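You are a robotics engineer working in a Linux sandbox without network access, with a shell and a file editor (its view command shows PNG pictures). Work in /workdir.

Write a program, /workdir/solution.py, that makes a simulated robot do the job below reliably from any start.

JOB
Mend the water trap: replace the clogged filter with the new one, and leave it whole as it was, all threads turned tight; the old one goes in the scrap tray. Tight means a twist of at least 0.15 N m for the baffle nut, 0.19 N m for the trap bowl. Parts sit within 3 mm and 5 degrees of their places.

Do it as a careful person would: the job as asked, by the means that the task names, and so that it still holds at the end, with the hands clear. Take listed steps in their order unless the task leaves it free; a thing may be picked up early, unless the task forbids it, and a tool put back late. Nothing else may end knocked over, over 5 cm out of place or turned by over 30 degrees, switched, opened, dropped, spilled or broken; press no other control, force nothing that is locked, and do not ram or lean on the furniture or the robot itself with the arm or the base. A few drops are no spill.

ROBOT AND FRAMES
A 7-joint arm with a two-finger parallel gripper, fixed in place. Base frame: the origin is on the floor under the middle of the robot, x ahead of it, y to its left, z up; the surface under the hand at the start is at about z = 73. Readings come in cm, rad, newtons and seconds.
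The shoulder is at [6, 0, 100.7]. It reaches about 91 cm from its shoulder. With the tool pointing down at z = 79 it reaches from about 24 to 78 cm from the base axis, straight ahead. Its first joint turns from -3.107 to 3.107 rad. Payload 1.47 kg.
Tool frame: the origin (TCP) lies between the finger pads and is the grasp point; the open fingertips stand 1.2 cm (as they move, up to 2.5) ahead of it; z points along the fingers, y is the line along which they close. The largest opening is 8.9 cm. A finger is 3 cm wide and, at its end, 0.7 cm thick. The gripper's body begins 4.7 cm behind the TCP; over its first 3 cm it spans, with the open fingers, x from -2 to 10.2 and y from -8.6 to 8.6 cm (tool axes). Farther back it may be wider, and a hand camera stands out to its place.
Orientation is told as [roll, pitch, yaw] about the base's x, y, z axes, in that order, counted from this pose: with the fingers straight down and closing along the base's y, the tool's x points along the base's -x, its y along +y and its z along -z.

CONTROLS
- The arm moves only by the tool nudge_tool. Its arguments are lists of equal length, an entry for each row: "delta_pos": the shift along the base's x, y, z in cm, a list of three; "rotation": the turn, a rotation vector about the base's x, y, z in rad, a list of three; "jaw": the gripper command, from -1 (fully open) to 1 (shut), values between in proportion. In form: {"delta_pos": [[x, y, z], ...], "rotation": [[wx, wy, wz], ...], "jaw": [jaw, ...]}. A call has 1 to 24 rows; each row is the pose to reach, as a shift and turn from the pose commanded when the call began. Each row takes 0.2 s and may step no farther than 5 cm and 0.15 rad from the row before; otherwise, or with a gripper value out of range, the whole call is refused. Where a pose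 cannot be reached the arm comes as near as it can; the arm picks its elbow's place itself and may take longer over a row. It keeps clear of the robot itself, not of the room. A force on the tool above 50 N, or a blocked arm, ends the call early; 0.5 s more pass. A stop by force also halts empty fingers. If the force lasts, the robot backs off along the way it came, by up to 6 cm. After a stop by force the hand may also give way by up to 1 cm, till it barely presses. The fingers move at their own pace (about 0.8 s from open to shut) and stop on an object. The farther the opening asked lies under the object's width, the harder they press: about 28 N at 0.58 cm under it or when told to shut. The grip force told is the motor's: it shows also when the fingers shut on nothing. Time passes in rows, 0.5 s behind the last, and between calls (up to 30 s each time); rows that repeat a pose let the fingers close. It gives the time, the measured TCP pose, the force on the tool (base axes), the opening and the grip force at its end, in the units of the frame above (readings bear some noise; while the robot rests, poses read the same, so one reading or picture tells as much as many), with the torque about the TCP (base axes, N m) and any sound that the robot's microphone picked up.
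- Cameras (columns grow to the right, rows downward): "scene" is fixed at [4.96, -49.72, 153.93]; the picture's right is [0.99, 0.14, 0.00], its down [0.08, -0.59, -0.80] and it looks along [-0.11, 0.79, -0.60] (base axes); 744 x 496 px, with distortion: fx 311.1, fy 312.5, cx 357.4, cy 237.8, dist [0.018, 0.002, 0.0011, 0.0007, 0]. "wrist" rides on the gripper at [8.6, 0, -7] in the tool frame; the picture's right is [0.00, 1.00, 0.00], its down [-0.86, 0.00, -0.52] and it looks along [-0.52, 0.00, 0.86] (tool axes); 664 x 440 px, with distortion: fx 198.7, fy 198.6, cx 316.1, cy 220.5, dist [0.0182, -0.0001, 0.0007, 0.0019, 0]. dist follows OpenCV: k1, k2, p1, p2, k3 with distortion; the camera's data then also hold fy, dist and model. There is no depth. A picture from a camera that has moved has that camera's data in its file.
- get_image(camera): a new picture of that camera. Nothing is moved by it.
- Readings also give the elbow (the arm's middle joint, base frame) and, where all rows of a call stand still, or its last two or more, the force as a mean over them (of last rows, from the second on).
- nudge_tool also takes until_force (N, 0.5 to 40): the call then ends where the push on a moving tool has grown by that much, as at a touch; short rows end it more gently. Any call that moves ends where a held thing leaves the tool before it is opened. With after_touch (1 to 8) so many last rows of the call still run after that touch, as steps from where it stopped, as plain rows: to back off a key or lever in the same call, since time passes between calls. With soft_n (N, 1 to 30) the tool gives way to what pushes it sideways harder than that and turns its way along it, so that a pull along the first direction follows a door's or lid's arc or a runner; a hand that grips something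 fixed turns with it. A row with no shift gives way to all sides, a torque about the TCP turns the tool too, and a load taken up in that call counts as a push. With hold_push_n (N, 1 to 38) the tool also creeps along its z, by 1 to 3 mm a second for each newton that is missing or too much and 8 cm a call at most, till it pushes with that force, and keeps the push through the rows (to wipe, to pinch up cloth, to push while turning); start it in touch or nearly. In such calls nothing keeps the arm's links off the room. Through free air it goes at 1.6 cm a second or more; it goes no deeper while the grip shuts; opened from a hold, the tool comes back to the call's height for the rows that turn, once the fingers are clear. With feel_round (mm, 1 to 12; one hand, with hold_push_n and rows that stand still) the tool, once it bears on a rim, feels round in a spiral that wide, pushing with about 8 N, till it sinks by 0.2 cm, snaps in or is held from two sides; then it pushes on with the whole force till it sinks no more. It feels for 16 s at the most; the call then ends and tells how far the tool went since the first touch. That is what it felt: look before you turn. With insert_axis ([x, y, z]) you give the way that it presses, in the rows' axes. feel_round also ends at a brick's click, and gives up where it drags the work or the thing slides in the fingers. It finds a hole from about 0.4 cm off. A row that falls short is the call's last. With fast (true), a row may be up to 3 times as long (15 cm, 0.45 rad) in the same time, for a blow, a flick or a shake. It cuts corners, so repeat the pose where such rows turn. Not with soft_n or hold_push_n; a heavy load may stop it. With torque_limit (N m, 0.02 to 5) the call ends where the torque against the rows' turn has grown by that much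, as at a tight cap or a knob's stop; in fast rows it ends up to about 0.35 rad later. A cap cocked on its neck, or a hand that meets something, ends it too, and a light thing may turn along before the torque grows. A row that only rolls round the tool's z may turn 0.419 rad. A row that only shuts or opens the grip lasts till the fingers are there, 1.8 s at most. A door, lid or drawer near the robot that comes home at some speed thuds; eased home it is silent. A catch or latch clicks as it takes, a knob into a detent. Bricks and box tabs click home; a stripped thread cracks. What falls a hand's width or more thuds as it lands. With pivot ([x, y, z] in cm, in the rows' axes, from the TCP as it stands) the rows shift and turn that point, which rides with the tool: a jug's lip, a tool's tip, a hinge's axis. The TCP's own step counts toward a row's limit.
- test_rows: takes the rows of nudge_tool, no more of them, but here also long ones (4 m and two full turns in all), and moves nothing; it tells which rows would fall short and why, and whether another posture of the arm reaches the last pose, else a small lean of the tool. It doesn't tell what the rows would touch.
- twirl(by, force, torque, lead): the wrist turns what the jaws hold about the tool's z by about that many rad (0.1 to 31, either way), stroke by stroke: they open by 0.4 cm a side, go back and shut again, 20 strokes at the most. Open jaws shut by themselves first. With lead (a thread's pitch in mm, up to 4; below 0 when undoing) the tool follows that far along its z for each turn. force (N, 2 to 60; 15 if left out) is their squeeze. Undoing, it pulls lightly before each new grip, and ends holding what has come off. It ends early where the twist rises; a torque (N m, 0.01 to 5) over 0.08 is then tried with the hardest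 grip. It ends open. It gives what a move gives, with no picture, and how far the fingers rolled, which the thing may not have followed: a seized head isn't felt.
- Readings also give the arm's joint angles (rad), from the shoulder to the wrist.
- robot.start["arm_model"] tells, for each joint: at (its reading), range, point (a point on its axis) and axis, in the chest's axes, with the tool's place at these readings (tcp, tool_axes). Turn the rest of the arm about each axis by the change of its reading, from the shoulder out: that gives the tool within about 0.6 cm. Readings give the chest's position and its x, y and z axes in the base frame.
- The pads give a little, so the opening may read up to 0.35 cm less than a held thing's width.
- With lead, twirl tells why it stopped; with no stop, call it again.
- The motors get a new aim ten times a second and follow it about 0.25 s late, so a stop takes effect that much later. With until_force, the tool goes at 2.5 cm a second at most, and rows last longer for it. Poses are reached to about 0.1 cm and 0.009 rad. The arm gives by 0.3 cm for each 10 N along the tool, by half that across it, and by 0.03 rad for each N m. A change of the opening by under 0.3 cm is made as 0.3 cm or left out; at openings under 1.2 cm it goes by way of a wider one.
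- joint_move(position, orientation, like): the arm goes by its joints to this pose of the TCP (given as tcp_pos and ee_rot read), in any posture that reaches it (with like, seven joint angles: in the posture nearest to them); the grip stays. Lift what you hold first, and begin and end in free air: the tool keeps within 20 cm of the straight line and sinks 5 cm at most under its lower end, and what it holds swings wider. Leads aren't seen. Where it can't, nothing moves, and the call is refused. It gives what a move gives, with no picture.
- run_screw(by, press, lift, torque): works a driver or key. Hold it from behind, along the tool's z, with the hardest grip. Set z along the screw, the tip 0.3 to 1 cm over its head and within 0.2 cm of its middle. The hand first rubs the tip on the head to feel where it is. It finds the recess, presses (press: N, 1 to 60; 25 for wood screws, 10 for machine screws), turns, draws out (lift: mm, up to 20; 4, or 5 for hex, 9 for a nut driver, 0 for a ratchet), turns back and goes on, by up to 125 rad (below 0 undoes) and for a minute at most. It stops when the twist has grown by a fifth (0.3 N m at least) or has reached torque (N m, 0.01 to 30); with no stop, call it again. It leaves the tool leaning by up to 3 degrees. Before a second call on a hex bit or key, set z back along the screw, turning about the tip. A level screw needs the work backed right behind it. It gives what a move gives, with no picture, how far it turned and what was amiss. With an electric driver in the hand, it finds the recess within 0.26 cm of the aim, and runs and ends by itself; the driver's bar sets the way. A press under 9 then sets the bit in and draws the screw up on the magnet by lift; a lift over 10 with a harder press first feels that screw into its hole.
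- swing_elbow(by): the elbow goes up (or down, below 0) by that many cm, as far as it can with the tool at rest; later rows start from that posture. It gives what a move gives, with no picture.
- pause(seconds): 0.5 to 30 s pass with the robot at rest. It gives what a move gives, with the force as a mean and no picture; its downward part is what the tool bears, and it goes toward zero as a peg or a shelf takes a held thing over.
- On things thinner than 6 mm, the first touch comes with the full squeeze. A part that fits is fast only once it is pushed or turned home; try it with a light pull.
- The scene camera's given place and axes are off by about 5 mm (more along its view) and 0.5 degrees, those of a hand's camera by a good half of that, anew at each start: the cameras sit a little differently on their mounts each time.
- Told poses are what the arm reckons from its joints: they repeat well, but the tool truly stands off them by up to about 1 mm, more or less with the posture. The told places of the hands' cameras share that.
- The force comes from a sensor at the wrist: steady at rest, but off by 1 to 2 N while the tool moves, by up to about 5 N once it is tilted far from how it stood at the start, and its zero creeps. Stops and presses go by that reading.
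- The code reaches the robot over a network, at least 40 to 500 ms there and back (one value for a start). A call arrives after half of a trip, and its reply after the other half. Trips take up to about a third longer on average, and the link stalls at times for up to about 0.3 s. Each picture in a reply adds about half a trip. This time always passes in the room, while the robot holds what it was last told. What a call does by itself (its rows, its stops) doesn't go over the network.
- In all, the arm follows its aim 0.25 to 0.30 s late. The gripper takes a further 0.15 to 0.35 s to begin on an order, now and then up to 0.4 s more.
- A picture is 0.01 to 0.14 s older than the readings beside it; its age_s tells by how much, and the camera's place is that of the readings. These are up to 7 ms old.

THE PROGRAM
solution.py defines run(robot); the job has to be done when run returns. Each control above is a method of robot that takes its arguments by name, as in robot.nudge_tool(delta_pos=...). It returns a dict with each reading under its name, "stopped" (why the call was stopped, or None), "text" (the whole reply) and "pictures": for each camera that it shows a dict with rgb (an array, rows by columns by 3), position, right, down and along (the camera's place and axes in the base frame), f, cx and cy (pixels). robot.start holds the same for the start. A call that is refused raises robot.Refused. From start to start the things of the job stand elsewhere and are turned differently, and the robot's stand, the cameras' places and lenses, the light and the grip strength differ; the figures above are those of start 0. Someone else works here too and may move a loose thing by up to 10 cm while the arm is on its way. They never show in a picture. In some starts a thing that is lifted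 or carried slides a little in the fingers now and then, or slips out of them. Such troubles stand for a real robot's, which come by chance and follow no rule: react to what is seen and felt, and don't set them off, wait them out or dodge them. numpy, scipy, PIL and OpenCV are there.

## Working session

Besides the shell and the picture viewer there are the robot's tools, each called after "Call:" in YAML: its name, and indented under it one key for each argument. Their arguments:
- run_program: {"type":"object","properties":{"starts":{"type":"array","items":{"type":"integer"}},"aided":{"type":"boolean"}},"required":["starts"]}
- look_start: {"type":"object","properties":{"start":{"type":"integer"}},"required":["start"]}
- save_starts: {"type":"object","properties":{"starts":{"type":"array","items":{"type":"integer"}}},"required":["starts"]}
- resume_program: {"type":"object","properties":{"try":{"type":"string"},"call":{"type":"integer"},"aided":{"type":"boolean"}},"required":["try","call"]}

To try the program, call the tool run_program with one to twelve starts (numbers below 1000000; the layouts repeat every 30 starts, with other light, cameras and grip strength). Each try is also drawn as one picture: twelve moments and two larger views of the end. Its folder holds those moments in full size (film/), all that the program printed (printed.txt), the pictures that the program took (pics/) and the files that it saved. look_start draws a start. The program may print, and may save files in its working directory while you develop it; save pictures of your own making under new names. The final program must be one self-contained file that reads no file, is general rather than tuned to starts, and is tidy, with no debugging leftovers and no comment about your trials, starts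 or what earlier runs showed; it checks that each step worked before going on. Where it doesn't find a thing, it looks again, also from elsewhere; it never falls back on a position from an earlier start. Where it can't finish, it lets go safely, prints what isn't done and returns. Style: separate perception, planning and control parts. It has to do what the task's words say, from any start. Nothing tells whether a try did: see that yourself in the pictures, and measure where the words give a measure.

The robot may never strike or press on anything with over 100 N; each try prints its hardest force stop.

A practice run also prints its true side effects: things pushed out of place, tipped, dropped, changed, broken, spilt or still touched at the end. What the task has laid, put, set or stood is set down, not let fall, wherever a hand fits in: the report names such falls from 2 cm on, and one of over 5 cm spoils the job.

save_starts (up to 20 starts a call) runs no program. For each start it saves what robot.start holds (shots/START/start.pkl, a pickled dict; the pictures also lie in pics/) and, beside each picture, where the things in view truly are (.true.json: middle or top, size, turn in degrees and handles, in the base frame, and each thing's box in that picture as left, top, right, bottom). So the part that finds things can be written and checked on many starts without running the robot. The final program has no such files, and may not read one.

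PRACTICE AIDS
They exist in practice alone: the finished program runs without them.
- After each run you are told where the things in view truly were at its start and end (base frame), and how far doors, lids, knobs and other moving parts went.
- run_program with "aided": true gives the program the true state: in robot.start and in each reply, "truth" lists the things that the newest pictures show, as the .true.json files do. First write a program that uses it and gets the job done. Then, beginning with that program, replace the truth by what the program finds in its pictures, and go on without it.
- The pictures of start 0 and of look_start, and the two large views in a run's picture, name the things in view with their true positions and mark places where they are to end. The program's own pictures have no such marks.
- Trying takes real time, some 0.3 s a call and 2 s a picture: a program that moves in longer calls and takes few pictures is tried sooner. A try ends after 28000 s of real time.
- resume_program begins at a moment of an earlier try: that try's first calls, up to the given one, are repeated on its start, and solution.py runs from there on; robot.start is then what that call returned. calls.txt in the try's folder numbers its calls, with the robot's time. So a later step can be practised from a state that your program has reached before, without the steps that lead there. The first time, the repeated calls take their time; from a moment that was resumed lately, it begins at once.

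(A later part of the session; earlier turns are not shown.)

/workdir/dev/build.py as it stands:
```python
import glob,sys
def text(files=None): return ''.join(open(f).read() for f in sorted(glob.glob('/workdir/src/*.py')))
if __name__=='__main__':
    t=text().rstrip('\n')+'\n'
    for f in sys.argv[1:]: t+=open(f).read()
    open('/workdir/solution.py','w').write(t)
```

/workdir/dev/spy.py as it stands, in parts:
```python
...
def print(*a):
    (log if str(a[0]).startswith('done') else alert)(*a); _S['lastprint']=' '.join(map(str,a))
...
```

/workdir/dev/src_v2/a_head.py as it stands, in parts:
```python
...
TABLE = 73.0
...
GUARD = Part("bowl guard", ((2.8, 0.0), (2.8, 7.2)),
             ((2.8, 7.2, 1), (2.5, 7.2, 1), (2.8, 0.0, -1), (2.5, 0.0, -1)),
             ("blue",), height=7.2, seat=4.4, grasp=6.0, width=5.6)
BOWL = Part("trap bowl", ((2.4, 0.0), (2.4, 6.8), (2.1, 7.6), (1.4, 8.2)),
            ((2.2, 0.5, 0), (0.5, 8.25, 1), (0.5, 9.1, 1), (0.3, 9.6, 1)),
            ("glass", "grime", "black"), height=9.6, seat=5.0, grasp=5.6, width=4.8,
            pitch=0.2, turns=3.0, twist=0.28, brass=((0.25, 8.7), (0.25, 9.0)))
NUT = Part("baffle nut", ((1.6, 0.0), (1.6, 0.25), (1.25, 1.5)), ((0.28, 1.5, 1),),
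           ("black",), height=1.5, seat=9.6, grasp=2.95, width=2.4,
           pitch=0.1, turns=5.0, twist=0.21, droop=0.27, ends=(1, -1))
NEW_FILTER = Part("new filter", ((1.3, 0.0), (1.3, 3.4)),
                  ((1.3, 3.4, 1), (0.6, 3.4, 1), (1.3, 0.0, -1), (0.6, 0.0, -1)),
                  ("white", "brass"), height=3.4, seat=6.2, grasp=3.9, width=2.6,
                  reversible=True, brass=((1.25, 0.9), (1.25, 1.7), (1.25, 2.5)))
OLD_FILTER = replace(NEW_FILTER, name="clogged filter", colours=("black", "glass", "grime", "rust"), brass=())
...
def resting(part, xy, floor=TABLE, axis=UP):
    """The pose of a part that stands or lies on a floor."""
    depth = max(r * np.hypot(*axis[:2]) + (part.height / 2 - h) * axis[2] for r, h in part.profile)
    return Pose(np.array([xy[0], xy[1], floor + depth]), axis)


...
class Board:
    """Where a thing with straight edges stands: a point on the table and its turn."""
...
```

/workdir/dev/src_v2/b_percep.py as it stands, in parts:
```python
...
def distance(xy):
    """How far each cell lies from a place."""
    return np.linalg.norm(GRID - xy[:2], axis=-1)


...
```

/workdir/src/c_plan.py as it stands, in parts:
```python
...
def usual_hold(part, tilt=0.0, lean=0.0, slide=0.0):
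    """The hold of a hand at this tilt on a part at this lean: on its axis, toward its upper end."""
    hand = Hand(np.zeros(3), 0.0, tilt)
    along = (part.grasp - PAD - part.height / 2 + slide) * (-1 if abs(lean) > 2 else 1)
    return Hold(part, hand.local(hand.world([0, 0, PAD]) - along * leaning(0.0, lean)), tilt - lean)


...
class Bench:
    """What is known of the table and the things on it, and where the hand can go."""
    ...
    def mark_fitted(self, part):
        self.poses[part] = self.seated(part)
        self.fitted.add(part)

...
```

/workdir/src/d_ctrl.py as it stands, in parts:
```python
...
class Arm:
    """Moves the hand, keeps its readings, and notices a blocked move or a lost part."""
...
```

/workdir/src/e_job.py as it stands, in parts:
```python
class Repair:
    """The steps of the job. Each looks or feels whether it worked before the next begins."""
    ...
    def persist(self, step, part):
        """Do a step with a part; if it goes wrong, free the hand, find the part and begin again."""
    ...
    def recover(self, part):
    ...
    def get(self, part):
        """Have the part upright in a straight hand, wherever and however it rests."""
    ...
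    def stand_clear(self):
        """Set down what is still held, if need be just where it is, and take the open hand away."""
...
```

```bash
cd /workdir && cat src/c_plan.py; cat dev/e20.py; cat dev/spy.py
```

```text
# ======================================================================================
# Planning
# ======================================================================================

FULL_OPENING = 8.9
TRAVEL = TABLE + 18.4    # at this height of the TCP the fingers pass over the whole trap
STROKE = 0.75 * np.pi    # a multiple of the nut's eighth, so that the jaws meet its flats again
REACH = 64.3             # from the shoulder to the wrist, with the elbow still a little bent
PAD = 1.3                # how far ahead of the TCP the fingers take a part
STEEPEST = (0.62 - QUARTER, 0.62)   # tilts at which the hand's body and camera just clear the table
FLIP = np.array([-1.0, 1.0, -1.0])


class Trouble(Exception):
    """A step did not work."""


@dataclass(frozen=True)
class Hand:
    """A pose of the tool. A positive tilt swings the fingers away from the camera's side."""
    xyz: np.ndarray
    yaw: float
    tilt: float = 0.0

    @cached_property
    def rotation(self):
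        return Rotation.from_euler("xyz", [0.0, -self.tilt, self.yaw])

    def world(self, local):
        return self.rotation.apply(np.asarray(local) * FLIP) + self.xyz

    def local(self, points):
        return self.rotation.inv().apply(points - self.xyz) * FLIP

    def shifted(self, shift):
        return replace(self, xyz=self.xyz + shift)

    def at_height(self, z):
        return self.shifted((z - self.xyz[2]) * UP)

    def at_least(self, z):
        return self.at_height(max(z, self.xyz[2]))

    def apart(self, other):
        """About how far the parts of the hand move between two poses."""
        return (np.linalg.norm(other.xyz - self.xyz) + 8 * abs(other.yaw - self.yaw)
                + 12 * abs(other.tilt - self.tilt))

    def shaft(self):
        """Poses on the way straight down to this one."""
        return [self.shifted(up * UP) for up in (0, 1.5, 4, 8, 12, 16, 20, 24)]

    def toward(self, other, share):
        return Hand(self.xyz + share * (other.xyz - self.xyz), self.yaw + share * (other.yaw - self.yaw),
                    self.tilt + share * (other.tilt - self.tilt))


def leaning(yaw, lean):
    """The axis of a part that is tilted with the hand."""
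    return np.cos(lean) * UP - np.sin(lean) * heading(yaw)


@dataclass(frozen=True)
class Hold:
    """How a part sits in the jaws: its middle in the tool frame, and the tilt that has it upright."""
    part: Part
    centre: np.ndarray
    tilt: float = 0.0
    spin: float = 0.0

    def pose(self, hand):
        return Pose(hand.world(self.centre), leaning(hand.yaw, hand.tilt - self.tilt))

    def hand_for(self, centre, yaw, lean=0.0):
        hand = Hand(np.zeros(3), yaw, self.tilt + lean)
        return hand.shifted(centre - hand.world(self.centre))

    def swung(self, angle):
        """The hold after the part has turned by so much about the finger pads."""
        centre = PAD * UP + Rotation.from_euler("y", angle).apply(self.centre - PAD * UP)
        return replace(self, centre=centre, tilt=self.tilt + angle)

    @property
    def is_usual(self):
        """Whether the part is upright in a straight hand, and as deep in the jaws as it should be."""
        return not self.tilt and self.centre[2] < usual_hold(self.part).centre[2] + 0.7

    @property
    def least_lean(self):
        """The posture nearest to upright in which the part can be set down from this hold."""
        leans = (0.0, QUARTER, -QUARTER, np.pi, -np.pi)
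        return next(lean for lean in leans if STEEPEST[0] - 0.03 < self.tilt + lean < STEEPEST[1] + 0.03)


def usual_hold(part, tilt=0.0, lean=0.0, slide=0.0):
    """The hold of a hand at this tilt on a part at this lean: on its axis, toward its upper end."""
    hand = Hand(np.zeros(3), 0.0, tilt)
    along = (part.grasp - PAD - part.height / 2 + slide) * (-1 if abs(lean) > 2 else 1)
    return Hold(part, hand.local(hand.world([0, 0, PAD]) - along * leaning(0.0, lean)), tilt - lean)


def open_for(part):
    return part.width + 1.6


def fingertip(opening):
    """How far the fingertips stand ahead of the TCP."""
    return np.interp(opening, [0, 2.6, 4.8, 5.6, 7.0, 8.9], [2.38, 2.47, 2.28, 2.16, 1.83, 1.22])


def fingers_over(hand, opening, z):
    """The pose, raised if need be to keep the fingers above a height."""
    return hand.at_least(z + fingertip(opening) * np.cos(hand.tilt) + 1.5 * abs(np.sin(hand.tilt)))


def hand_balls(opening):
    """Balls (x, y, z, radius) in the tool frame that enclose the hand."""
    half, tip = opening / 2, fingertip(opening)
    side = [(x, half + 0.35, tip - back, 0.4) for x in (-1.15, -0.4, 0.4, 1.15) for back in (0.35, 1.1)]
    side += [(x, half + 0.7, tip - back, 0.8) for x in (-0.8, 0.8) for back in (2.0, 3.0, 4.0)]
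    side += [(0, half + 2.0, tip - 5.5, 1.7), (0, half / 2 + 4.6, -6.2, 1.9),
             (0, 1.2, -6.8, 2.1), (0, 3.8, -6.8, 2.1), (0, 2.5, -9.5, 3.5), (0, 1.5, -13, 4.3)]
    middle = [(0, 0, -18, 5.0), (0, 0, -24, 6.0), (9.4, 0, -8.2, 2.3), (6.5, 0, -10.5, 1.3),
              (-5, 0, -12, 2.6)]
    return np.vstack([side, np.multiply(side, [1, -1, 1, 1]), middle])


def hand_blocks(hand, opening, hold=None):
    """The corners of the blocks that hide part of the hand camera's picture."""
    half, tip = opening / 2, fingertip(opening) + 0.2
    blocks = [[(x, y, z) for y in (-7, 7) for x, z in ((-2.2, -4.5), (2.2, -4.5), (3.5, -7))]]
    for side in (-1, 1):
        finger = ((half - 0.15, tip), (half + 1.1, tip), (half - 0.15, tip - 4), (half + 2.0, tip - 4))
        knuckle = ((half, tip - 3.6), (half + 2.4, tip - 3.6), (min(half, 1.5), -5), (half + 4.5, -5))
        blocks += [[(x, side * y, z) for x in (-1.7, 1.7) for y, z in corners]
                   for corners in (finger, knuckle)]
    if hold:
        blocks.append(hold.centre + 1.25 * (hand.local(skin(hold.part, hold.pose(hand))) - hold.centre))
    return [hand.world(block) for block in blocks]


def top_of(part, pose):
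    return skin(part, pose)[:, 2].max()


def solid(part, pose, margin):
    """Points all through a part, taken as solid and as larger by a margin."""
    return np.vstack([skin(part, pose, out) for out in np.arange(margin, -part.radius, -0.8)])


def best_first(rated):
    """Order ways (cost, ...) by their cost, and leave the cost out."""
    return [way[1:] for way in sorted(rated, key=lambda way: way[0])]


class Bench:
    """What is known of the table and the things on it, and where the hand can go."""

    def __init__(self, shoulder):
        self.shoulder = shoulder
        self.cradle = None
        self.tray = None
        self.leaflet = None
        self.bare = np.zeros(GRID.shape[:2])
        self.poses = {}      # the parts whose place is known and that are not in the hand
        self.fitted = set()  # those of them that sit on the trap

    @property
    def trap(self):
        """The place of the trap's axis."""
        return self.cradle.xy

    @property
    def loose(self):
        return [part for part in self.poses if part not in self.fitted]

    def seated(self, part, above=0.0):
        return resting(part, self.trap, TABLE + part.seat + above)

    def mark_fitted(self, part):
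        self.poses[part] = self.seated(part)
        self.fitted.add(part)

    def forget(self, part):
        self.poses.pop(part, None)
        self.fitted.discard(part)

    def top_of_trap(self):
        return TABLE + max([TRAP_BLOCKS[-1][2]] + [part.seat + part.height for part in self.fitted])

    def floor(self, xy):
        return TABLE + TRAY_FLOOR * self.tray.covers(TRAY_SIZE, xy)

    def cells(self, reach):
        """The cells of the table that are within this reach and not behind the leaflet."""
        allowed = (distance(self.shoulder) < reach) & (GRID[..., 0] > 21)
        if self.leaflet:
            back, along = np.moveaxis(self.leaflet.local(GRID), -1, 0)
            allowed &= (back < 0) | (np.abs(along) > LEAFLET_SIZE[0] / 2 - 1)
        return allowed

    def seats(self):
        """For each cell, how high the guard would sit if the trap stood there; NaN where it cannot."""
        return np.where(self.cells(73), TABLE + GUARD.seat, np.nan)

    def floors(self, part):
        """For each cell, how high a loose part would rest there; NaN where it cannot be."""
        allowed = self.cells(88) & ~self.cradle.covers(TRAP_BLOCKS[0], GRID, 0.5)
        for other, pose in self.poses.items():
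            if other is not part and set(other.colours) & set(part.colours):
                allowed &= distance(pose.centre) > other.radius + 0.5
        return np.where(allowed, self.floor(GRID), np.nan)

    def neighbours(self, part, reach):
        """The other loose parts within this reach of a part, nearest first."""
        centre = self.poses[part].centre
        gaps = {other: np.linalg.norm(self.poses[other].centre - centre) for other in self.loose}
        return sorted((other for other in gaps if other is not part and gaps[other] < reach), key=gaps.get)

    def free_spot(self, reach):
        """A bare place near the trap and within this reach, with room all round it for the hand."""
        others = [pose.centre for pose in self.poses.values()] + [self.trap, self.tray.xy]
        room = np.min([distance(xy) for xy in others] + [self.bare + 5], axis=0)
        out = distance(self.shoulder)
        cost = distance(self.trap) + 0.3 * out + 8 * np.maximum(14.5 - room, 0)
        cost[(out < 30) | (out > reach) | (self.bare < 4)] = np.inf
        if np.isinf(cost.min()):
            raise Trouble("there is no free place on the table")
        return GRID[np.unravel_index(np.argmin(cost), cost.shape)]

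    # ---- reach and room ----

    def bearing(self, xy):
        return direction(np.subtract(xy[:2], self.shoulder[:2]))

    def home(self, y):
        """A pose high over the near side of the table, where the arm is free to change its posture."""
        xyz = np.array([46.0, np.clip(y, -25, 35), TABLE + 32])
        return Hand(xyz, self.bearing(xyz) - 0.4)

    def yaws(self, xy):
        """The turns of the hand that the last joint allows over a place."""
        return self.bearing(xy) - np.arange(1, 19, 0.5) * np.pi / 10

    def wrist(self, hand):
        flange = hand.world([0, 0, -24.7])
        along, out = unit(hand.xyz - flange), flange - self.shoulder
        return flange - 7.6 * unit(out - (out @ along) * along)

    def stretch(self, hand):
        return np.linalg.norm(self.wrist(hand) - self.shoulder)

    def out(self, hand):
        """How far the hand is from the robot, measured level."""
        return np.linalg.norm((hand.xyz - self.shoulder)[:2])

    def drawn_in(self, hand, by):
        return hand.shifted(-by * heading(self.bearing(hand.xyz)))

    def reachable(self, hand):
        return self.stretch(hand) < REACH and self.out(hand) > 17

    def things(self, but=None, margin=0.0):
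        """Points on each of the things that stand on the table, but one part."""
        things = [np.vstack([self.cradle.rim(block) for block in TRAP_BLOCKS])]
        things += [solid(part, pose, 0.0 if part in self.fitted else margin)
                   for part, pose in self.poses.items() if part is not but]
        if self.tray:
            things += [self.tray.rim(TRAY_SIZE), self.tray.rim(TRAY_SIZE) - 1.2 * UP]
        if self.leaflet:
            width, lean, height = LEAFLET_SIZE
            things.append(self.leaflet.world([(up * lean, y, up * height) for up in np.linspace(0, 1, 30)
                                              for y in np.arange(-width / 2 - 1, width / 2 + 3.1)]))
        return things

    def screens(self, part):
        """What stands higher than a loose part, and so hides it or may be mistaken for it."""
        return [points[points[:, 2] > TABLE + max(part.height, 3.0)] for points in self.things(but=part)]

    def obstacles(self, but=None):
        return cKDTree(np.vstack(self.things(but, margin=0.6)))

    def room(self, obstacles, hands, opening, hold=None):
        """The least gap between the things and the hand, with its wrist and load, at these poses."""
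        balls = hand_balls(opening)
        if hold:
            load = hands[0].local(skin(hold.part, hold.pose(hands[0])))
            balls = np.vstack([balls, np.pad(load[::3], ((0, 0), (0, 1)))])
        centres = np.array([np.vstack([hand.world(balls[:, :3]), self.wrist(hand)]) for hand in hands])
        radii = np.append(balls[:, 3], 6.5)
        gaps = obstacles.query(centres, distance_upper_bound=10)[0] - radii
        return min(gaps.min(), (centres[..., 2] - TABLE - radii)[:, radii > 1].min())

    def ease(self, obstacles, hand, opening):
        """How much room to spare the hand has in coming down to a pose; 0 if it cannot."""
        if not (self.reachable(hand) and self.reachable(hand.at_least(TRAVEL - 2))):
            return 0.0
        return np.interp(self.room(obstacles, hand.shaft(), opening), [0.2, 0.8, 1.5], [0.0, 1.5, 1.75])

    def pinches_tray(self, hand, part):
        """Whether the tray's wall would come between the jaws along with the part."""
        x, y, z = hand.local(self.tray.rim(TRAY_SIZE)).T
        return np.any((np.abs(x) < 1.8) & (np.abs(y) < open_for(part) / 2) & (z < fingertip(part.width)))

    def way(self, start, goal, opening, hold):
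        """The corners of a clear way between two poses: up as far as needed, across, and down.

        Where that would overstretch the arm, the way leads round nearer to the robot.
        """
        if goal.apart(start.at_height(goal.xyz[2])) < 1:
            return [goal]
        obstacles, rated = self.obstacles(), []
        for out in (np.inf, 60, 50):
            for z in np.arange(min(start.xyz[2], goal.xyz[2]), TABLE + 36, 0.4):
                first, last = start.at_least(z), goal.at_least(z)
                inner = [self.drawn_in(hand, max(self.out(hand) - out, 0)) for hand in (first, last)]
                across = [one.toward(other, share) for one, other in pairwise([first, *inner, last])
                          for share in np.linspace(0, 1, 2 + int(one.apart(other)))]
                if self.room(obstacles, across, opening, hold) > 1.6:
                    rated.append((max(map(self.stretch, across)), first, *inner, last, goal))
                    break
            if rated and rated[-1][0] < max(REACH, self.stretch(start), self.stretch(goal)) + 0.05:
                break
        if not rated:
            raise Trouble("there is no clear way across the table")
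        return list(best_first(rated)[0])

    def lookout(self, xy, z, turn=0.4):
        """A pose at about this height from which the camera has a place in full view."""
        hand = Hand(np.array([xy[0], xy[1], z]), self.bearing(xy) - turn)
        if self.out(hand) < 30:
            return self.drawn_in(hand, -10)
        obstacles = self.obstacles()
        for _ in range(40):
            if self.reachable(hand) and self.room(obstacles, hand.shaft(), FULL_OPENING) > 2:
                break
            hand = self.drawn_in(hand, 1)
        return hand

    # ---- taking and setting down ----

    def aim(self, hold, pose, yaw, lean):
        """The hand's pose for a hold on a resting part, with the fingers just clear of the floor."""
        if pose.quarters == 1:
            yaw += wrapped(direction(pose.axis) - yaw, np.pi)
        hand = hold.hand_for(pose.centre, yaw, lean)
        return fingers_over(hand, hold.part.width, self.floor(pose.centre[:2]) + 0.25)

    def grasps(self, part):
        """Ways (hand, hold) to take a loose part, first those that get it most nearly upright."""
        pose, obstacles = self.poses[part], self.obstacles(but=part)
        liked = self.bearing(pose.centre) - QUARTER
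        if pose.quarters == 1:
            ways = [(direction(-side * pose.axis), end * side * QUARTER)
                    for side in (1, -1) for end in ((1, -1) if part.reversible else (1,))]
            ways = [(liked - QUARTER + wrapped(yaw - liked + QUARTER), lean) for yaw, lean in ways]
        else:
            leans = (-np.pi, np.pi) if pose.quarters else (0.0,)
            ways = [(yaw, lean) for yaw in self.yaws(pose.centre) for lean in leans]
        slides = (0.0,) if part is NUT else (0.0, 0.9 if pose.quarters == 1 else 1.2)
        rated = []
        for (yaw, lean), slide, tilt in product(ways, slides, (*np.arange(-5, 6) / 10, *STEEPEST)):
            hold = usual_hold(part, tilt, lean, slide)
            hand = self.aim(hold, pose, yaw, lean)
            ease = self.ease(obstacles, hand, open_for(part))
            cost = 3 * abs(hold.least_lean) + 2 * (abs(tilt) + slide - ease) + 0.15 * abs(yaw - liked)
            if ease and not self.pinches_tray(hand, part):
                rated.append((cost, hand, hold))
        return best_first(rated)

    def drags(self, part):
        """Ways (hand, shift) to draw a loose part out of a tight place, with shut fingers on its top."""
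        pose, obstacles = self.poses[part], self.obstacles(but=part)
        spine, z = skin(part, pose, -part.radius), top_of(part, pose) + fingertip(0.0)
        rated = []
        for yaw, side in product(self.yaws(pose.centre), (1, -1)):
            way = side * heading(yaw)
            lead = -1.0 if pose.quarters == 1 else 0.3   # a part that rolls falls behind the fingers
            hand = Hand(pose.centre + lead * way, yaw).at_height(z)
            gain = sum(obstacles.query(spine + step * way)[0].min() for step in (0.5, 1.0, 2.0, 3.0))
            if all(self.ease(obstacles, hand.shifted(step * way), 0.0) for step in (0, 2, 4)):
                rated.append((-gain, hand, 4 * way))
        return best_first(rated)

    def placings(self, hold, xy):
        """Ways (hand, pose) to set the held part down, which leave room to take it up again."""
        part, lean, obstacles = hold.part, hold.least_lean, self.obstacles()
        again = usual_hold(part, STEEPEST[lean > 0] if lean else 0.0, lean)
        rated = []
        for yaw in self.yaws(xy):
            pose = resting(part, xy, self.floor(xy), leaning(yaw, lean))
            hands = [self.aim(each, pose, yaw, lean) for each in (hold, again)]
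            ease = min(self.ease(obstacles, hand, open_for(part)) for hand in hands)
            if ease:
                rated.append((0.15 * abs(yaw - self.bearing(xy) + QUARTER) - 2 * ease, hands[0], pose))
        return best_first(rated)

    def above_trap(self, hold, yaw):
        """A straight hand with its part clear over the trap, and as near below that as is in reach."""
        clear = resting(hold.part, self.trap, self.top_of_trap() + 1.8)
        high = replace(hold, tilt=0.0).hand_for(clear.centre, yaw)
        if self.reachable(high.shifted(3 * UP)):
            high = high.shifted(1.8 * UP)   # room for the part to slide in the fingers
        aside = high
        while not self.reachable(aside):
            aside = self.drawn_in(aside, 0.1)
        return aside, high if aside is high else high.shifted(-3.4 * UP)


def _exp(robot):
    r=Repair.__new__(Repair); _S['rep']=r
    r.arm=arm=Arm(robot); r.bench=b=Bench(np.array([6.0,0,100.7])); r.as_found={}; r.fallen=set(); r.bumps=[]
    arm.asked=0.0; arm.hold=usual_hold(BOWL); part=BOWL
    send=Arm.send
    def s2(self,rows,**k):
        res=send(self,rows,**k); l=robot.get_image(camera='wrist')
        t=[t for t in l['truth'] if t['name']=='trap bowl' and 'centre' in t]
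        _pr(len(rows),k,self.hand.xyz,round(self.hand.yaw,2),round(self.hand.tilt,3),'F',self.force,'M',robot.last['moment'],self.stopped[8:40],[(x['centre'],x['tilt'],x['yaw']) for x in t]); return res
    Arm.send=s2
    _pr(arm.hand,arm.opening,[t for t in robot.start['truth'] if 'bowl' in t['name']])
    hand=arm.hand.at_height(TABLE+part.seat+part.grasp+0.6)
    if not arm.move(hand.shifted(0.9 * UP), step=0.3, touch=4): arm.settle(hand.shifted(0.9 * UP))
    arm.move(hand.at_height(hand.xyz[2] - 0.8), step=0.2, touch=4)
    r.start_thread(part)
_run=_exp


# ---------------- dev harness ----------------
import pickle, builtins, time, functools, traceback
_LOG=open('log.txt','w'); _pr=builtins.print; _S=dict(clock=0,T={},off=None,n=0,tag=[],notes=[])
def log(*a): _pr(f"{_S['clock']:6.1f}",*a,file=_LOG,flush=True)
def alert(*a): log('##',*a); _S['notes'].append(f"{_S['clock']:.0f} "+' '.join(map(str,a)))
def print(*a):
    (log if str(a[0]).startswith('done') else alert)(*a); _S['lastprint']=' '.join(map(str,a))
np.set_printoptions(precision=2,suppress=True,linewidth=200)
class Spy:
    def __init__(s,r): s.r=r; s.start=r.start; s.Refused=r.Refused; s.last=r.start; s.watch(r.start)
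    def watch(s,l):
        rep=_S.get('rep'); held=rep and rep.arm.hold and rep.arm.hold.part.name
        for t in l.get('truth') or []:
            if 'centre' not in t: continue
            n=t['name']; c=np.array(t['centre']); o=_S['T'].get(n); _S['T'][n]=t
            if n==held and 'tcp_pos' in s.last:
                off=Rotation.from_euler('xyz',s.last['ee_rot']).inv().apply(c-s.last['tcp_pos'])
                if _S['off'] is None: log('  in hand',n,off,t['tilt']); _S['off']=off
                elif np.linalg.norm(off-_S['off'])>0.22: alert('slide',n,off-_S['off'],'tilt',t['tilt'],'tcp',s.last['tcp_pos']); _S['off']=off
            elif o is not None and (np.linalg.norm((c-o['centre'])[:2])>0.35 or abs(t['tilt']-o['tilt'])>5): alert('MOVED',n,o['centre'],'->',t['centre'],'tilt',t['tilt'],'tcp',s.last['tcp_pos'],_S['tag'][-1:])
        if not held: _S['off']=None
    def __getattr__(s,name):
        f=getattr(s.r,name)
        def call(**kw):
            l=f(**kw); _S['calls']=_S.get('calls',0)+1
            if 'tcp_pos' in l:
                s.last=l; _S['clock']=l['clock']
                ex=[x for x in l['text'].split('\n') if not x.startswith(('clock','tcp','ee_','ft_','moment','opening','gripper_','elbow','chest','joint','mean f','stopped in','stops so'))]
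                k={a:b for a,b in kw.items() if a not in('delta_pos','rotation','jaw')}
                log('    ',_S['calls'],name[:5],len(kw.get('jaw',[])),k or '',l['tcp_pos'],l['ee_rot'][1:],'F',l.get('mean force',l['ft_force']),'M',l['moment'][2],'o',l['opening'],'q7',l['joint angles'][6],(l['stopped'] or '')[8:60],ex or '')
                if 'passed its' in (l['stopped'] or '') or any('reach' in x for x in ex) or 'feel_round' in kw: alert(_S['tag'][-1:],l['stopped'],ex)
            elif name=='test_rows' and 'short' in l['text']: log('    ',_S['calls'],l['text'])
            s.watch(l)
            if name=='get_image':
                _S['n']+=1; rep=_S['rep']
                pickle.dump(dict(pic=l['pictures'][kw['camera']],truth=l.get('truth'),mount=rep.arm.camera.mount.copy(),table=rep.arm.camera.table.copy(),hold=rep.arm.hold and (rep.arm.hold.part.name,rep.arm.hold.centre,rep.arm.hold.tilt),last={k:v for k,v in s.last.items() if k not in('pictures','truth','arm_model')}),open(f"{_S['n']:03d}_{'-'.join(_S['tag'][-2:])}.pkl",'wb'))
            return l
        return call
def _trace(cls,name):
    f=getattr(cls,name)
    @functools.wraps(f)
    def g(self,*a,**k):
        part=a[0] if a and isinstance(a[0],Part) else None
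        _S['tag'].append(name+('.'+part.name.replace(' ','') if part else '')); log('>'*len(_S['tag']),_S['tag'][-1],'call',_S.get('calls',0))
        try: r=f(self,*a,**k)
        finally: _S['tag'].pop()
        if name in('sight','find') and part in self.bench.poses:
            p=self.bench.poses[part]; t=_S['T'].get(part.name); log('   =',name,r,p.centre,p.axis,round(p.score,2),'err',t and p.centre-t['centre'])
        elif name=='survey':
            b=self.bench; t=_S['T']; log('   = trap',b.trap,'mount',self.arm.camera.mount,b.tray,b.leaflet,{n:(v['centre'],v['yaw']) for n,v in t.items()})
        elif name=='find_tray': log('   =',self.bench.tray,_S['T'].get('scrap tray'))
        elif r is not None: log('   =',name,r)
        return r
    setattr(cls,name,g)
for _n in [n for n,f in vars(Repair).items() if callable(f) and n not in('__init__','steps','persist','over_trap','travel','looks','look_from','way_to','way_to_take','first_in_reach','untwist','is_on_trap','held_by_thread','close_on','regrip','rise','descend')]: _trace(Repair,_n)
_init=Repair.__init__
def _i(self,robot): _init(self,robot); _S['rep']=self
Repair.__init__=_i
_hs=Arm.has_slid
def _h(self):
    c=self.hold.centre; r=_hs(self)
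    if r: alert('has_slid',self.hold.part.name,self.hold.centre-c)
    return r
Arm.has_slid=_h
_run=run
def run(robot):
    t=time.process_time()
    try: _run(Spy(robot))
    except Exception: alert(traceback.format_exc()[-700:])
    for n in _S['notes'][:9]: _pr(n[:260])
    _pr('END',_S.get('lastprint','')[:40],_S['clock'],'calls',_S.get('calls'),'cpu',round(time.process_time()-t))
_unf=Arm.unfold
def _u(self,*a):
    if _S['clock']>5: alert('unfold',_S['tag'][-1:])
    return _unf(self,*a)
Arm.unfold=_u
_hl=has_left
def has_left(view,part,pose):
    r=_hl(view,part,pose)
    if r: alert('has_left',part.name,pose.centre,'true',(_S['T'].get(part.name) or {}).get('centre'),_S['tag'][-3:])
    return r
```

```bash
cd /workdir && ls runs | tail -15 && cat dev/e21.py dev/e14.py && sed -n '455,490p' runs/041_start312/calls.txt | cut -c1-200; cat runs/041_start312/printed.txt
```

```text
040_start53
040_start75
040_start87
041_start310
041_start311
041_start312
041_start313
041_start314
041_start315
041_start316
041_start317
041_start318
041_start319
042_start312
043_start312

def _exp(robot):
    r=Repair.__new__(Repair); _S['rep']=r
    r.arm=arm=Arm(robot); r.bench=b=Bench(np.array([6.0,0,100.7])); r.as_found={}; r.fallen=set(); r.bumps=[]
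    arm.asked=0.0; arm.hold=usual_hold(BOWL); part=BOWL
    send=Arm.send
    def s2(self,rows,**k):
        res=send(self,rows,**k); l=robot.get_image(camera='wrist')
        t=[t for t in l['truth'] if t['name']=='trap bowl' and 'centre' in t]
        _pr(len(rows),k,self.hand.xyz,round(self.hand.yaw,2),round(self.hand.tilt,3),'F',self.force,'M',robot.last['moment'],self.stopped[8:40],[(x['centre'],x['tilt'],x['yaw']) for x in t]); return res
    Arm.send=s2
    _pr(arm.hand,arm.opening,[t for t in robot.start['truth'] if 'bowl' in t['name']])
    _pr(robot.start['text'][:900]); _pr([t for t in robot.get_image(camera='wrist')['truth'] if 'trap bowl' in t['name']])
    r.start_thread(part)
_run=_exp

def _exp(robot):
    r=Repair.__new__(Repair); _S['rep']=r
    r.arm=arm=Arm(robot); r.bench=b=Bench(np.array([6.0,0,100.7])); r.as_found={}; r.fallen=set(); r.bumps=[]
    arm.camera.mount[:]=[0.22480578434549559, -0.19109894696599913, -0.3761245912835207, 0.012818524990630686, -0.0005434563649661708, 0.0001813952403322726]; arm.camera.table=np.array([5.0665740966796875, 0.18551182746887207, -0.3725264370441437])
    b.cradle=Board(np.array([69.14, 20.04]),0.0); b.tray=Board(np.array([51., 20.]),1.6); b.leaflet=Board(np.array([81.5,  5.5]),-0.0799999999999994)
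    for p in (BOWL,NUT,OLD_FILTER): b.mark_fitted(p)
    b.poses[NEW_FILTER]=resting(NEW_FILTER,[76.5,23.5]); b.bare=np.where(distance(np.array([61.,8.]))<1,9.0,0.0)
    arm.asked=0.0; arm.hold=usual_hold(GUARD)
    r.put_aside(); _pr('put down',b.poses[GUARD]); r.get(GUARD); _pr('again',arm.hold.centre)
    b.bare[:]=0; r.stand_clear()
_run=_exp
455 971.5 s nudge_tool
456 971.8 s get_image
457 974.4 s nudge_tool
458 974.8 s get_image
459 979.3 s nudge_tool
460 980.5 s nudge_tool
461 982.9 s nudge_tool
462 985.5 s nudge_tool
463 988.0 s nudge_tool
464 989.2 s nudge_tool
465 990.5 s nudge_tool
466 991.8 s nudge_tool
467 993.1 s nudge_tool
468 993.5 s get_image
469 995.1 s nudge_tool
470 996.9 s nudge_tool
471 1001.1 s nudge_tool
472 1002.6 s nudge_tool
473 1006.1 s nudge_tool
474 1007.6 s nudge_tool
475 1009.5 s nudge_tool
476 1009.8 s get_image
477 1011.5 s nudge_tool
478 1012.1 s test_rows
479 1014.6 s nudge_tool
480 1016.5 s nudge_tool
481 1016.8 s get_image
482 1017.5 s test_rows
483 1020.8 s nudge_tool
484 1021.1 s get_image
485 1021.8 s test_rows
486 1024.9 s nudge_tool
487 1025.2 s get_image
488 1026.0 s test_rows
489 1028.8 s nudge_tool
490 1029.2 s get_image
done: find the trap, the tray and the new filter
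done: take off the bowl guard
done: take off the trap bowl
done: take off the baffle nut
done: put the clogged filter in the scrap tray
trouble: the new filter slipped out of the fingers
done: fit the new filter
done: fit the baffle nut
trouble: the trap bowl does not take its thread
trouble: the trap bowl does not go onto the trap
trouble: there is no free place on the table
trouble: there is no free place on the table
trouble: there is no free place on the table
stopped: giving up on the trap bowl. Not done: fit the trap bowl; fit the bowl guard; check the scrap tray
```

```bash
cd /workdir && cat > dev/e22.py <<'EOF'

def _exp(robot):
    r=Repair.__new__(Repair); _S['rep']=r
    r.arm=arm=Arm(robot); r.bench=b=Bench(np.array([6.0,0,100.7])); r.as_found={}; r.fallen=set(); r.bumps=[]
    arm.camera.mount[:]=[0,-0.21,-0.43,0,0,0]; arm.camera.table=np.array([5.0665740966796875, 0.18551182746887207, -0.3725264370441437])
    b.cradle=Board(np.array([69.05, 20.1]),0.0); b.tray=Board(np.array([51.2, 20.]),1.6); b.leaflet=Board(np.array([81.5,  5.5]),-0.08)
    for p in (NUT,NEW_FILTER): b.mark_fitted(p)
    b.poses[GUARD]=resting(GUARD,[61.1,7.9]); b.poses[OLD_FILTER]=resting(OLD_FILTER,[51.2,20.],TABLE+0.4)
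    b.bare=np.where((distance(np.array([48.,4.]))<7)|(distance(np.array([56.,34.]))<6),9.0,0.0)
    arm.asked=0.0; arm.hold=usual_hold(BOWL)
    _pr(arm.hand,arm.opening,[t for t in robot.start['truth'] if 'bowl' in t['name']])
    try:
        r.recover(BOWL)
    except Trouble as t: print('trouble',t)
    _pr('after recover',b.poses.get(BOWL),_S['T'].get('trap bowl'))
    r.persist(r.refit,BOWL)
    r.stand_clear()
_run=_exp
EOF
python3 dev/build.py dev/spy.py dev/e22.py; grep -n "table" src/b_percep.py | head -30
```

```text
7:# less the table's own values, which takes out the light and the camera's colour cast.
46:    """What the pictures have taught about a camera: how it sits, and how the table looks to it."""
48:    table: np.ndarray = field(default_factory=lambda: np.array([5.0, 0.13, -0.25]))
63:        table = self.read(tone, self.project(grid_at(TABLE)[16:100:2, 60:200:2])).reshape(-1, 3)
64:        table = table[np.isfinite(table[:, 0])]
65:        if len(table) > 800:
66:            camera.table = np.median(table[table[:, 2] <= np.percentile(table[:, 2], 70)], 0)
67:        tone -= np.float32(camera.table)
126:        """How much of these colours lies over each cell of the table, at height z."""
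315:    """Where, and at which turn, a pattern weight(along, across) fits a map of the table best."""
357:    """Whether the table shows where a part should be."""
363:    """Whether all that shows of the table round a place is wood."""
368:def bare_table(views):
369:    """For each cell, how far the table is seen to be bare all round it."""
```

Call:
resume_program:
  try: "041_start312"
  call: 467
  aided: true

```text
start 312: the program ran to its end; ended at 1182 s after 88 calls; force stops 0; side effects: none; picture: runs/044_start312/film.png
truly, at the start (base frame, cm): new filter middle [76.5, 23.5, 74.7], turned 177.0 degrees; baffle nut middle [69.0, 20.0, 83.3], turned -90.0 degrees; trap bowl middle [69.0, 20.0, 82.8], turned -90.0 degrees; bowl guard middle [69.0, 20.0, 81.0], turned -90.0 degrees; scrap tray top [51.2, 20.0, 73.4], turned -90.0 degrees; scrap tray middle [51.2, 20.0, 74.1], turned -90.0 degrees
truly, at the end (base frame, cm): new filter middle [69.1, 19.9, 80.9], turned -95.0 degrees; baffle nut middle [69.0, 20.0, 83.3], turned 2.0 degrees; trap bowl middle [69.0, 20.0, 82.8], turned -88.0 degrees; bowl guard middle [61.1, 7.9, 76.6], turned -97.0 degrees; clogged filter middle [51.1, 20.0, 75.1], turned -44.0 degrees; scrap tray top [51.2, 20.0, 73.4], turned -90.0 degrees; scrap tray middle [51.2, 20.0, 74.1], turned -90.0 degrees; water trap leaflet middle [90.6, 5.6, 86.3], turned -93.0 degrees
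Hand(xyz=array([69.34, 19.61, 91.82]), yaw=-0.30200000000000005, tilt=0.014) 4.64 [{'name': 'trap bowl', 'centre': [69.5, 19.5, 88.9], 'size': [4.8, 4.8, 9.6], 'yaw': -92.0, 'tilt': 1, 'foot_top_z': [84.1, 93.8]}, {'name': 'bowl guard', 'centre': [61.1, 7.9, 76.6], 'size': [5.6, 5.6, 7.2], 'yaw': -97.0, 'tilt': 0, 'foot_top_z': [73.0, 80.2]}]
after recover Pose(centre=array([59.1 , 31.97, 77.8 ]), axis=array([0., 0., 1.]), score=np.float64(0.8896308003044681), spin=0.0) {'name': 'trap bowl', 'centre': [59.1, 31.8, 77.8], 'size': [4.8, 4.8, 9.6], 'yaw': -134.0, 'tilt': 0, 'foot_top_z': [73.0, 82.6]}
END  1181.9 calls 88 cpu 4
```

```bash
cd /workdir && ls runs | tail -3 && cut -c1-190 runs/044_start312/log.txt | head -40; cat runs/043_start312/printed.txt | cut -c1-250 | head -30
```

```text
042_start312
043_start312
044_start312
   0.0 > recover.trapbowl call 0
   0.0 >> empty_hand call 0
   0.0 >>> lift_off call 0
 996.7      1 nudge 3 {'until_force': 4} [69.27, 19.7, 93.1] [-0.012, -0.302] F [-0.3, -0.7, -0.9] M 0.0 o 4.64 q7 -2.314  
 996.7   in hand trap bowl [ 0.22 -0.01 -2.8 ] 1
 998.6      3 nudge 2  [69.05, 19.98, 93.41] [-0.007, -0.304] F [-0.2, -0.6, -0.7] M 0.0 o 4.64 q7 -2.313  
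 998.6 >>> put_aside call 3
1006.6      5 nudge 7 {'until_force': 12} [59.01, 32.04, 88.56] [0.002, -1.017] F [-0.4, -0.7, -0.9] M 0.0 o 4.64 q7 -1.346  
1006.6 >>>> put_down call 6
1009.4      7 nudge 1 {'until_force': 12} [59.03, 32.07, 87.31] [0.002, -1.035] F [-0.2, -0.7, -0.8] M 0.01 o 4.64 q7 -1.325  
1015.2      8 nudge 24 {'until_force': 3} [59.01, 32.02, 80.67] [-0.002, -1.026] F [-0.5, -0.7, -0.3] M 0.01 o 4.64 q7 -1.297 in row 24: the force on the tool changed by as much  
1017.0      9 nudge 2  [59.02, 32.02, 80.67] [-0.002, -1.026] F [-0.29, -0.6, -0.47] M 0.01 o 6.37 q7 -1.299  
1018.8      10 nudge 4  [58.9, 32.01, 88.62] [-0.002, -1.026] F [-0.3, -0.5, -0.5] M 0.0 o 6.37 q7 -1.339  
1018.8 >>>>> sight.trapbowl call 10
1018.8 >>>>>> keep_track call 11
1018.8    = keep_track True
1018.8    = sight True [59.1  31.97 77.8 ] [0. 0. 1.] 0.89 err [0.   0.17 0.  ]
1018.8 > refit.trapbowl call 11
1018.8 >> get.trapbowl call 11
1018.8 >>> make_room.trapbowl call 11
1018.8 >>> pick_up.trapbowl call 12
1022.3      13 nudge 2  [58.92, 31.99, 88.59] [-0.002, -1.026] F [-0.28, -0.49, -0.53] M 0.0 o 6.37 q7 -1.339  
1022.3 >>>> approach call 14
1025.0      15 nudge 2  [59.17, 32.0, 89.01] [0.007, -1.035] F [0.0, -0.5, -0.7] M 0.0 o 6.37 q7 -1.34  
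1025.0 >>>>> sight.trapbowl call 15
1025.0 >>>>>> keep_track call 16
1025.0    = keep_track True
1025.0    = sight True [59.09 31.94 77.8 ] [0. 0. 1.] 0.89 err [-0.01  0.14  0.  ]
1027.9      17 nudge 2 {'until_force': 12} [59.08, 31.89, 85.9] [0.0, -1.03] F [-0.2, -0.4, -0.2] M 0.0 o 6.37 q7 -1.328  
1027.9 >>>>> sight.trapbowl call 17
1027.9 >>>>>> keep_track call 18
1027.9    = keep_track True
1027.9    = sight True [59.13 31.97 77.8 ] [0. 0. 1.] 0.87 err [0.03 0.17 0.  ]
1032.7      19 nudge 15 {'until_force': 6} [59.13, 31.94, 78.6] [0.0, -1.03] F [-0.4, -0.4, -0.3] M 0.0 o 6.37 q7 -1.295  
1032.7    = approach True
1035.2      20 nudge 2  [59.1, 31.97, 78.64] [-0.005, -1.026] F [-0.37, -0.37, -0.41] M 0.0 o 4.64 q7 -1.293  
1035.2 >> lower_onto_trap.trapbowl call 20
1037.1      21 nudge 4  [59.08, 31.95, 85.46] [-0.006, -1.026] F [0.0, -0.7, -1.1] M 0.0 o 4.64 q7 -1.328  
1037.1   in hand trap bowl [ 0.19  0.02 -0.86] 0
1039.6      22 nudge 8  [69.05, 20.09, 93.34] [0.004, -0.291] F [-0.2, -1.0, -0.6] M 0.0 o 4.64 q7 -2.323  
Hand(xyz=array([69.09, 20.08, 84.45]), yaw=-0.2909999999999999, tilt=0.007) 4.67 [{'name': 'trap bowl', 'centre': [69.2, 20.0, 83.6], 'size': [4.8, 4.8, 9.6], 'yaw': -89.0, 'tilt': 1, 'foot_top_z': [78.8, 88.4]}, {'name': 'bowl guard', 'centre': [61.
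clock: 896.6
tcp_pos: [69.09, 20.08, 84.45]
ee_rot: [-0.002, -0.007, -0.291]
ft_force: [-0.4, -0.4, -0.1]
moment: [0.1, -0.03, 0.0]
opening: 4.67
gripper_force: 27.5
joint angles: [-0.143, 0.929, 0.749, 1.225, -0.627, 1.21, -2.238]
elbow: [32.0, -0.09, 115.2]
joints allow a turn about the tool's z of: [5.76, -0.873]
chest position: [0.01, 0.02, 100.7]
chest axes: [[1.0, 0.0, 0.0], [0.0, 1.0, 0.0], [0.0, 0.0, 1.0]]
stops so far: 1, the hardest at 50 N
stopped in row 7: the force on the tool changed by as much as was asked; the commanded pose now lies on the row's line, as far along as the tool got
[{'name': 'trap bowl', 'centre': [69.2, 20.0, 83.6], 'size': [4.8, 4.8, 9.6], 'yaw': -89.0, 'tilt': 1, 'foot_top_z': [78.8, 88.4]}]
3 {} [69.11 20.07 84.44] -0.29 0.005 F [-1.21 -1.    2.6 ] M [0.08, 0.04, 0.01]  [([69.3, 20.0, 83.6], 0, -89.0)]
23 {'torque_limit': 0.16} [69.03 20.05 84.73] -2.65 0.005 F [-0.55 -0.36 -0.93] M [0.06, -0.1, 0.0]  [([68.7, 19.8, 84.0], 5, 132.0)]
3 {} [69.01 20.05 85.13] -2.65 0.005 F [-0.47 -0.81 -0.83] M [0.14, -0.08, 0.0]  [([68.6, 19.8, 84.4], 5, 132.0)]
21 {} [69.08 20.06 84.93] -0.29 0.004 F [-0.7 -0.2 -1.3] M [0.01, -0.11, 0.0]  [([69.5, 20.0, 84.3], 5, -93.0)]
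9 {'until_force': 3} [69.16 20.06 84.32] -0.29 0.005 F [-0.6 -0.7  0. ] M [0.07, -0.09, 0.0] in row 8: the force on the tool  [([69.6, 20.0, 83.6], 6, -92.0)]
3 {} [69.16 20.07 84.31] -0.29 0.007 F [-2.27 -1.25  2.61] M [0.06, -0.12, 0.01]  [([69.5, 20.0, 83.6], 6, -92.0)]
23 {'torque_limit': 0.16} [69.16 20.09 84.2 ] -2.64 0.011 F [ 3.37  0.96 -6.13] M [-0.04, -0.14, 0.04]  [([69.0, 20.0, 83.4], 0, 134.0)]
3 {} [69.15 20.09 84.2 ] -2.64 0.011 F [ 0.86  0.23 -2.45] M [-0.09, -0.08, -0.02]  [([69.0, 20.0, 83.4], 0, 134.0)]
905 slide trap bowl [0.28 0.11 0.12] tilt 5 tcp [69.03, 20.05, 84.73]
923 slide trap bowl [-0.23 -0.06 -0.07] tilt 0 tcp [69.16, 20.09, 84.2]
END  925.0 calls 17 cpu 0
```

Call:
resume_program:
  try: "041_start312"
  call: 475
  aided: true

```text
start 312: the program ran to its end; ended at 1229 s after 101 calls; force stops 0; side effects: none; picture: runs/045_start312/film.png
truly, at the start (base frame, cm): new filter middle [76.5, 23.5, 74.7], turned 177.0 degrees; baffle nut middle [69.0, 20.0, 83.3], turned -90.0 degrees; trap bowl middle [69.0, 20.0, 82.8], turned -90.0 degrees; bowl guard middle [69.0, 20.0, 81.0], turned -90.0 degrees; scrap tray top [51.2, 20.0, 73.4], turned -90.0 degrees; scrap tray middle [51.2, 20.0, 74.1], turned -90.0 degrees
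truly, at the end (base frame, cm): new filter middle [69.1, 19.9, 80.9], turned -95.0 degrees; baffle nut middle [69.0, 20.0, 83.3], turned 2.0 degrees; trap bowl middle [69.0, 20.0, 82.8], turned -86.0 degrees; bowl guard middle [61.1, 7.9, 76.6], turned -97.0 degrees; clogged filter middle [51.1, 20.0, 75.1], turned -44.0 degrees; scrap tray top [51.2, 20.0, 73.4], turned -90.0 degrees; scrap tray middle [51.2, 20.0, 74.1], turned -90.0 degrees; water trap leaflet middle [90.6, 5.6, 86.3], turned -93.0 degrees
Hand(xyz=array([68.65, 20.13, 86.28]), yaw=-0.2999999999999998, tilt=0.007) 4.64 [{'name': 'trap bowl', 'centre': [69.0, 20.0, 83.4], 'size': [4.8, 4.8, 9.6], 'yaw': -94.0, 'tilt': 0, 'foot_top_z': [78.6, 88.2]}, {'name': 'bowl guard', 'centre': [61.1, 7.9, 76.6], 'size': [5.6, 5.6, 7.2], 'yaw': -97.0, 'tilt': 0, 'foot_top_z': [73.0, 80.2]}]
after recover Pose(centre=array([59.18, 31.8 , 77.8 ]), axis=array([0., 0., 1.]), score=np.float64(0.9070182804363175), spin=0.0) {'name': 'trap bowl', 'centre': [59.2, 31.7, 77.8], 'size': [4.8, 4.8, 9.6], 'yaw': -136.0, 'tilt': 0, 'foot_top_z': [73.0, 82.6]}
1026 has_slid trap bowl [ 0.   -0.    2.19]
END  1228.4 calls 101 cpu 6
```

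Call:
resume_program:
  try: "041_start312"
  call: 481
  aided: true

```text
start 312: the program ran to its end; ended at 1202 s after 82 calls; force stops 0; side effects: none; picture: runs/046_start312/film.png
truly, at the start (base frame, cm): new filter middle [76.5, 23.5, 74.7], turned 177.0 degrees; baffle nut middle [69.0, 20.0, 83.3], turned -90.0 degrees; trap bowl middle [69.0, 20.0, 82.8], turned -90.0 degrees; bowl guard middle [69.0, 20.0, 81.0], turned -90.0 degrees; scrap tray top [51.2, 20.0, 73.4], turned -90.0 degrees; scrap tray middle [51.2, 20.0, 74.1], turned -90.0 degrees
truly, at the end (base frame, cm): new filter middle [69.1, 19.9, 80.9], turned -95.0 degrees; baffle nut middle [69.0, 20.0, 83.3], turned 2.0 degrees; trap bowl middle [69.0, 20.0, 82.8], turned -12.0 degrees; bowl guard middle [61.1, 7.9, 76.6], turned -97.0 degrees; clogged filter middle [51.1, 20.0, 75.1], turned -44.0 degrees; scrap tray top [51.2, 20.0, 73.4], turned -90.0 degrees; scrap tray middle [51.2, 20.0, 74.1], turned -90.0 degrees; water trap leaflet middle [90.6, 5.6, 86.3], turned -93.0 degrees
Hand(xyz=array([62.6 , 28.44, 83.65]), yaw=-0.726, tilt=0.089) 0.0 [{'name': 'trap bowl', 'centre': [69.0, 20.0, 83.4], 'size': [4.8, 4.8, 9.6], 'yaw': -150.0, 'tilt': 0, 'foot_top_z': [78.6, 88.2]}, {'name': 'bowl guard', 'centre': [61.1, 7.9, 76.6], 'size': [5.6, 5.6, 7.2], 'yaw': -97.0, 'tilt': 0, 'foot_top_z': [73.0, 80.2]}]
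after recover None {'name': 'trap bowl', 'centre': [69.0, 20.0, 83.4], 'size': [4.8, 4.8, 9.6], 'yaw': -150.0, 'tilt': 0, 'foot_top_z': [78.6, 88.2]}
1028 slide trap bowl [ 5.12  4.34 -4.05] tilt 0 tcp [59.0, 31.99, 88.65]
1028 trouble the trap bowl slipped out of the fingers
END trouble the trap bowl slipped out of the 1202.2 calls 82 cpu 1
```

```bash
cd /workdir && python3 dev/build.py && awk 'length>110' solution.py; python3 -c "import solution" && cp solution.py dev/final_v3.py && rm -rf dev/src_v3 && cp -r src dev/src_v3 && md5sum solution.py && wc -l solution.py && grep -n "truth\|pickle\|open(" solution.py; python3 -m pyflakes solution.py 2>&1 | head
```

```text
05c06bc4d18c5e468a144943ff0beb9a  solution.py
1684 solution.py
python3.13: No module named pyflakes
```

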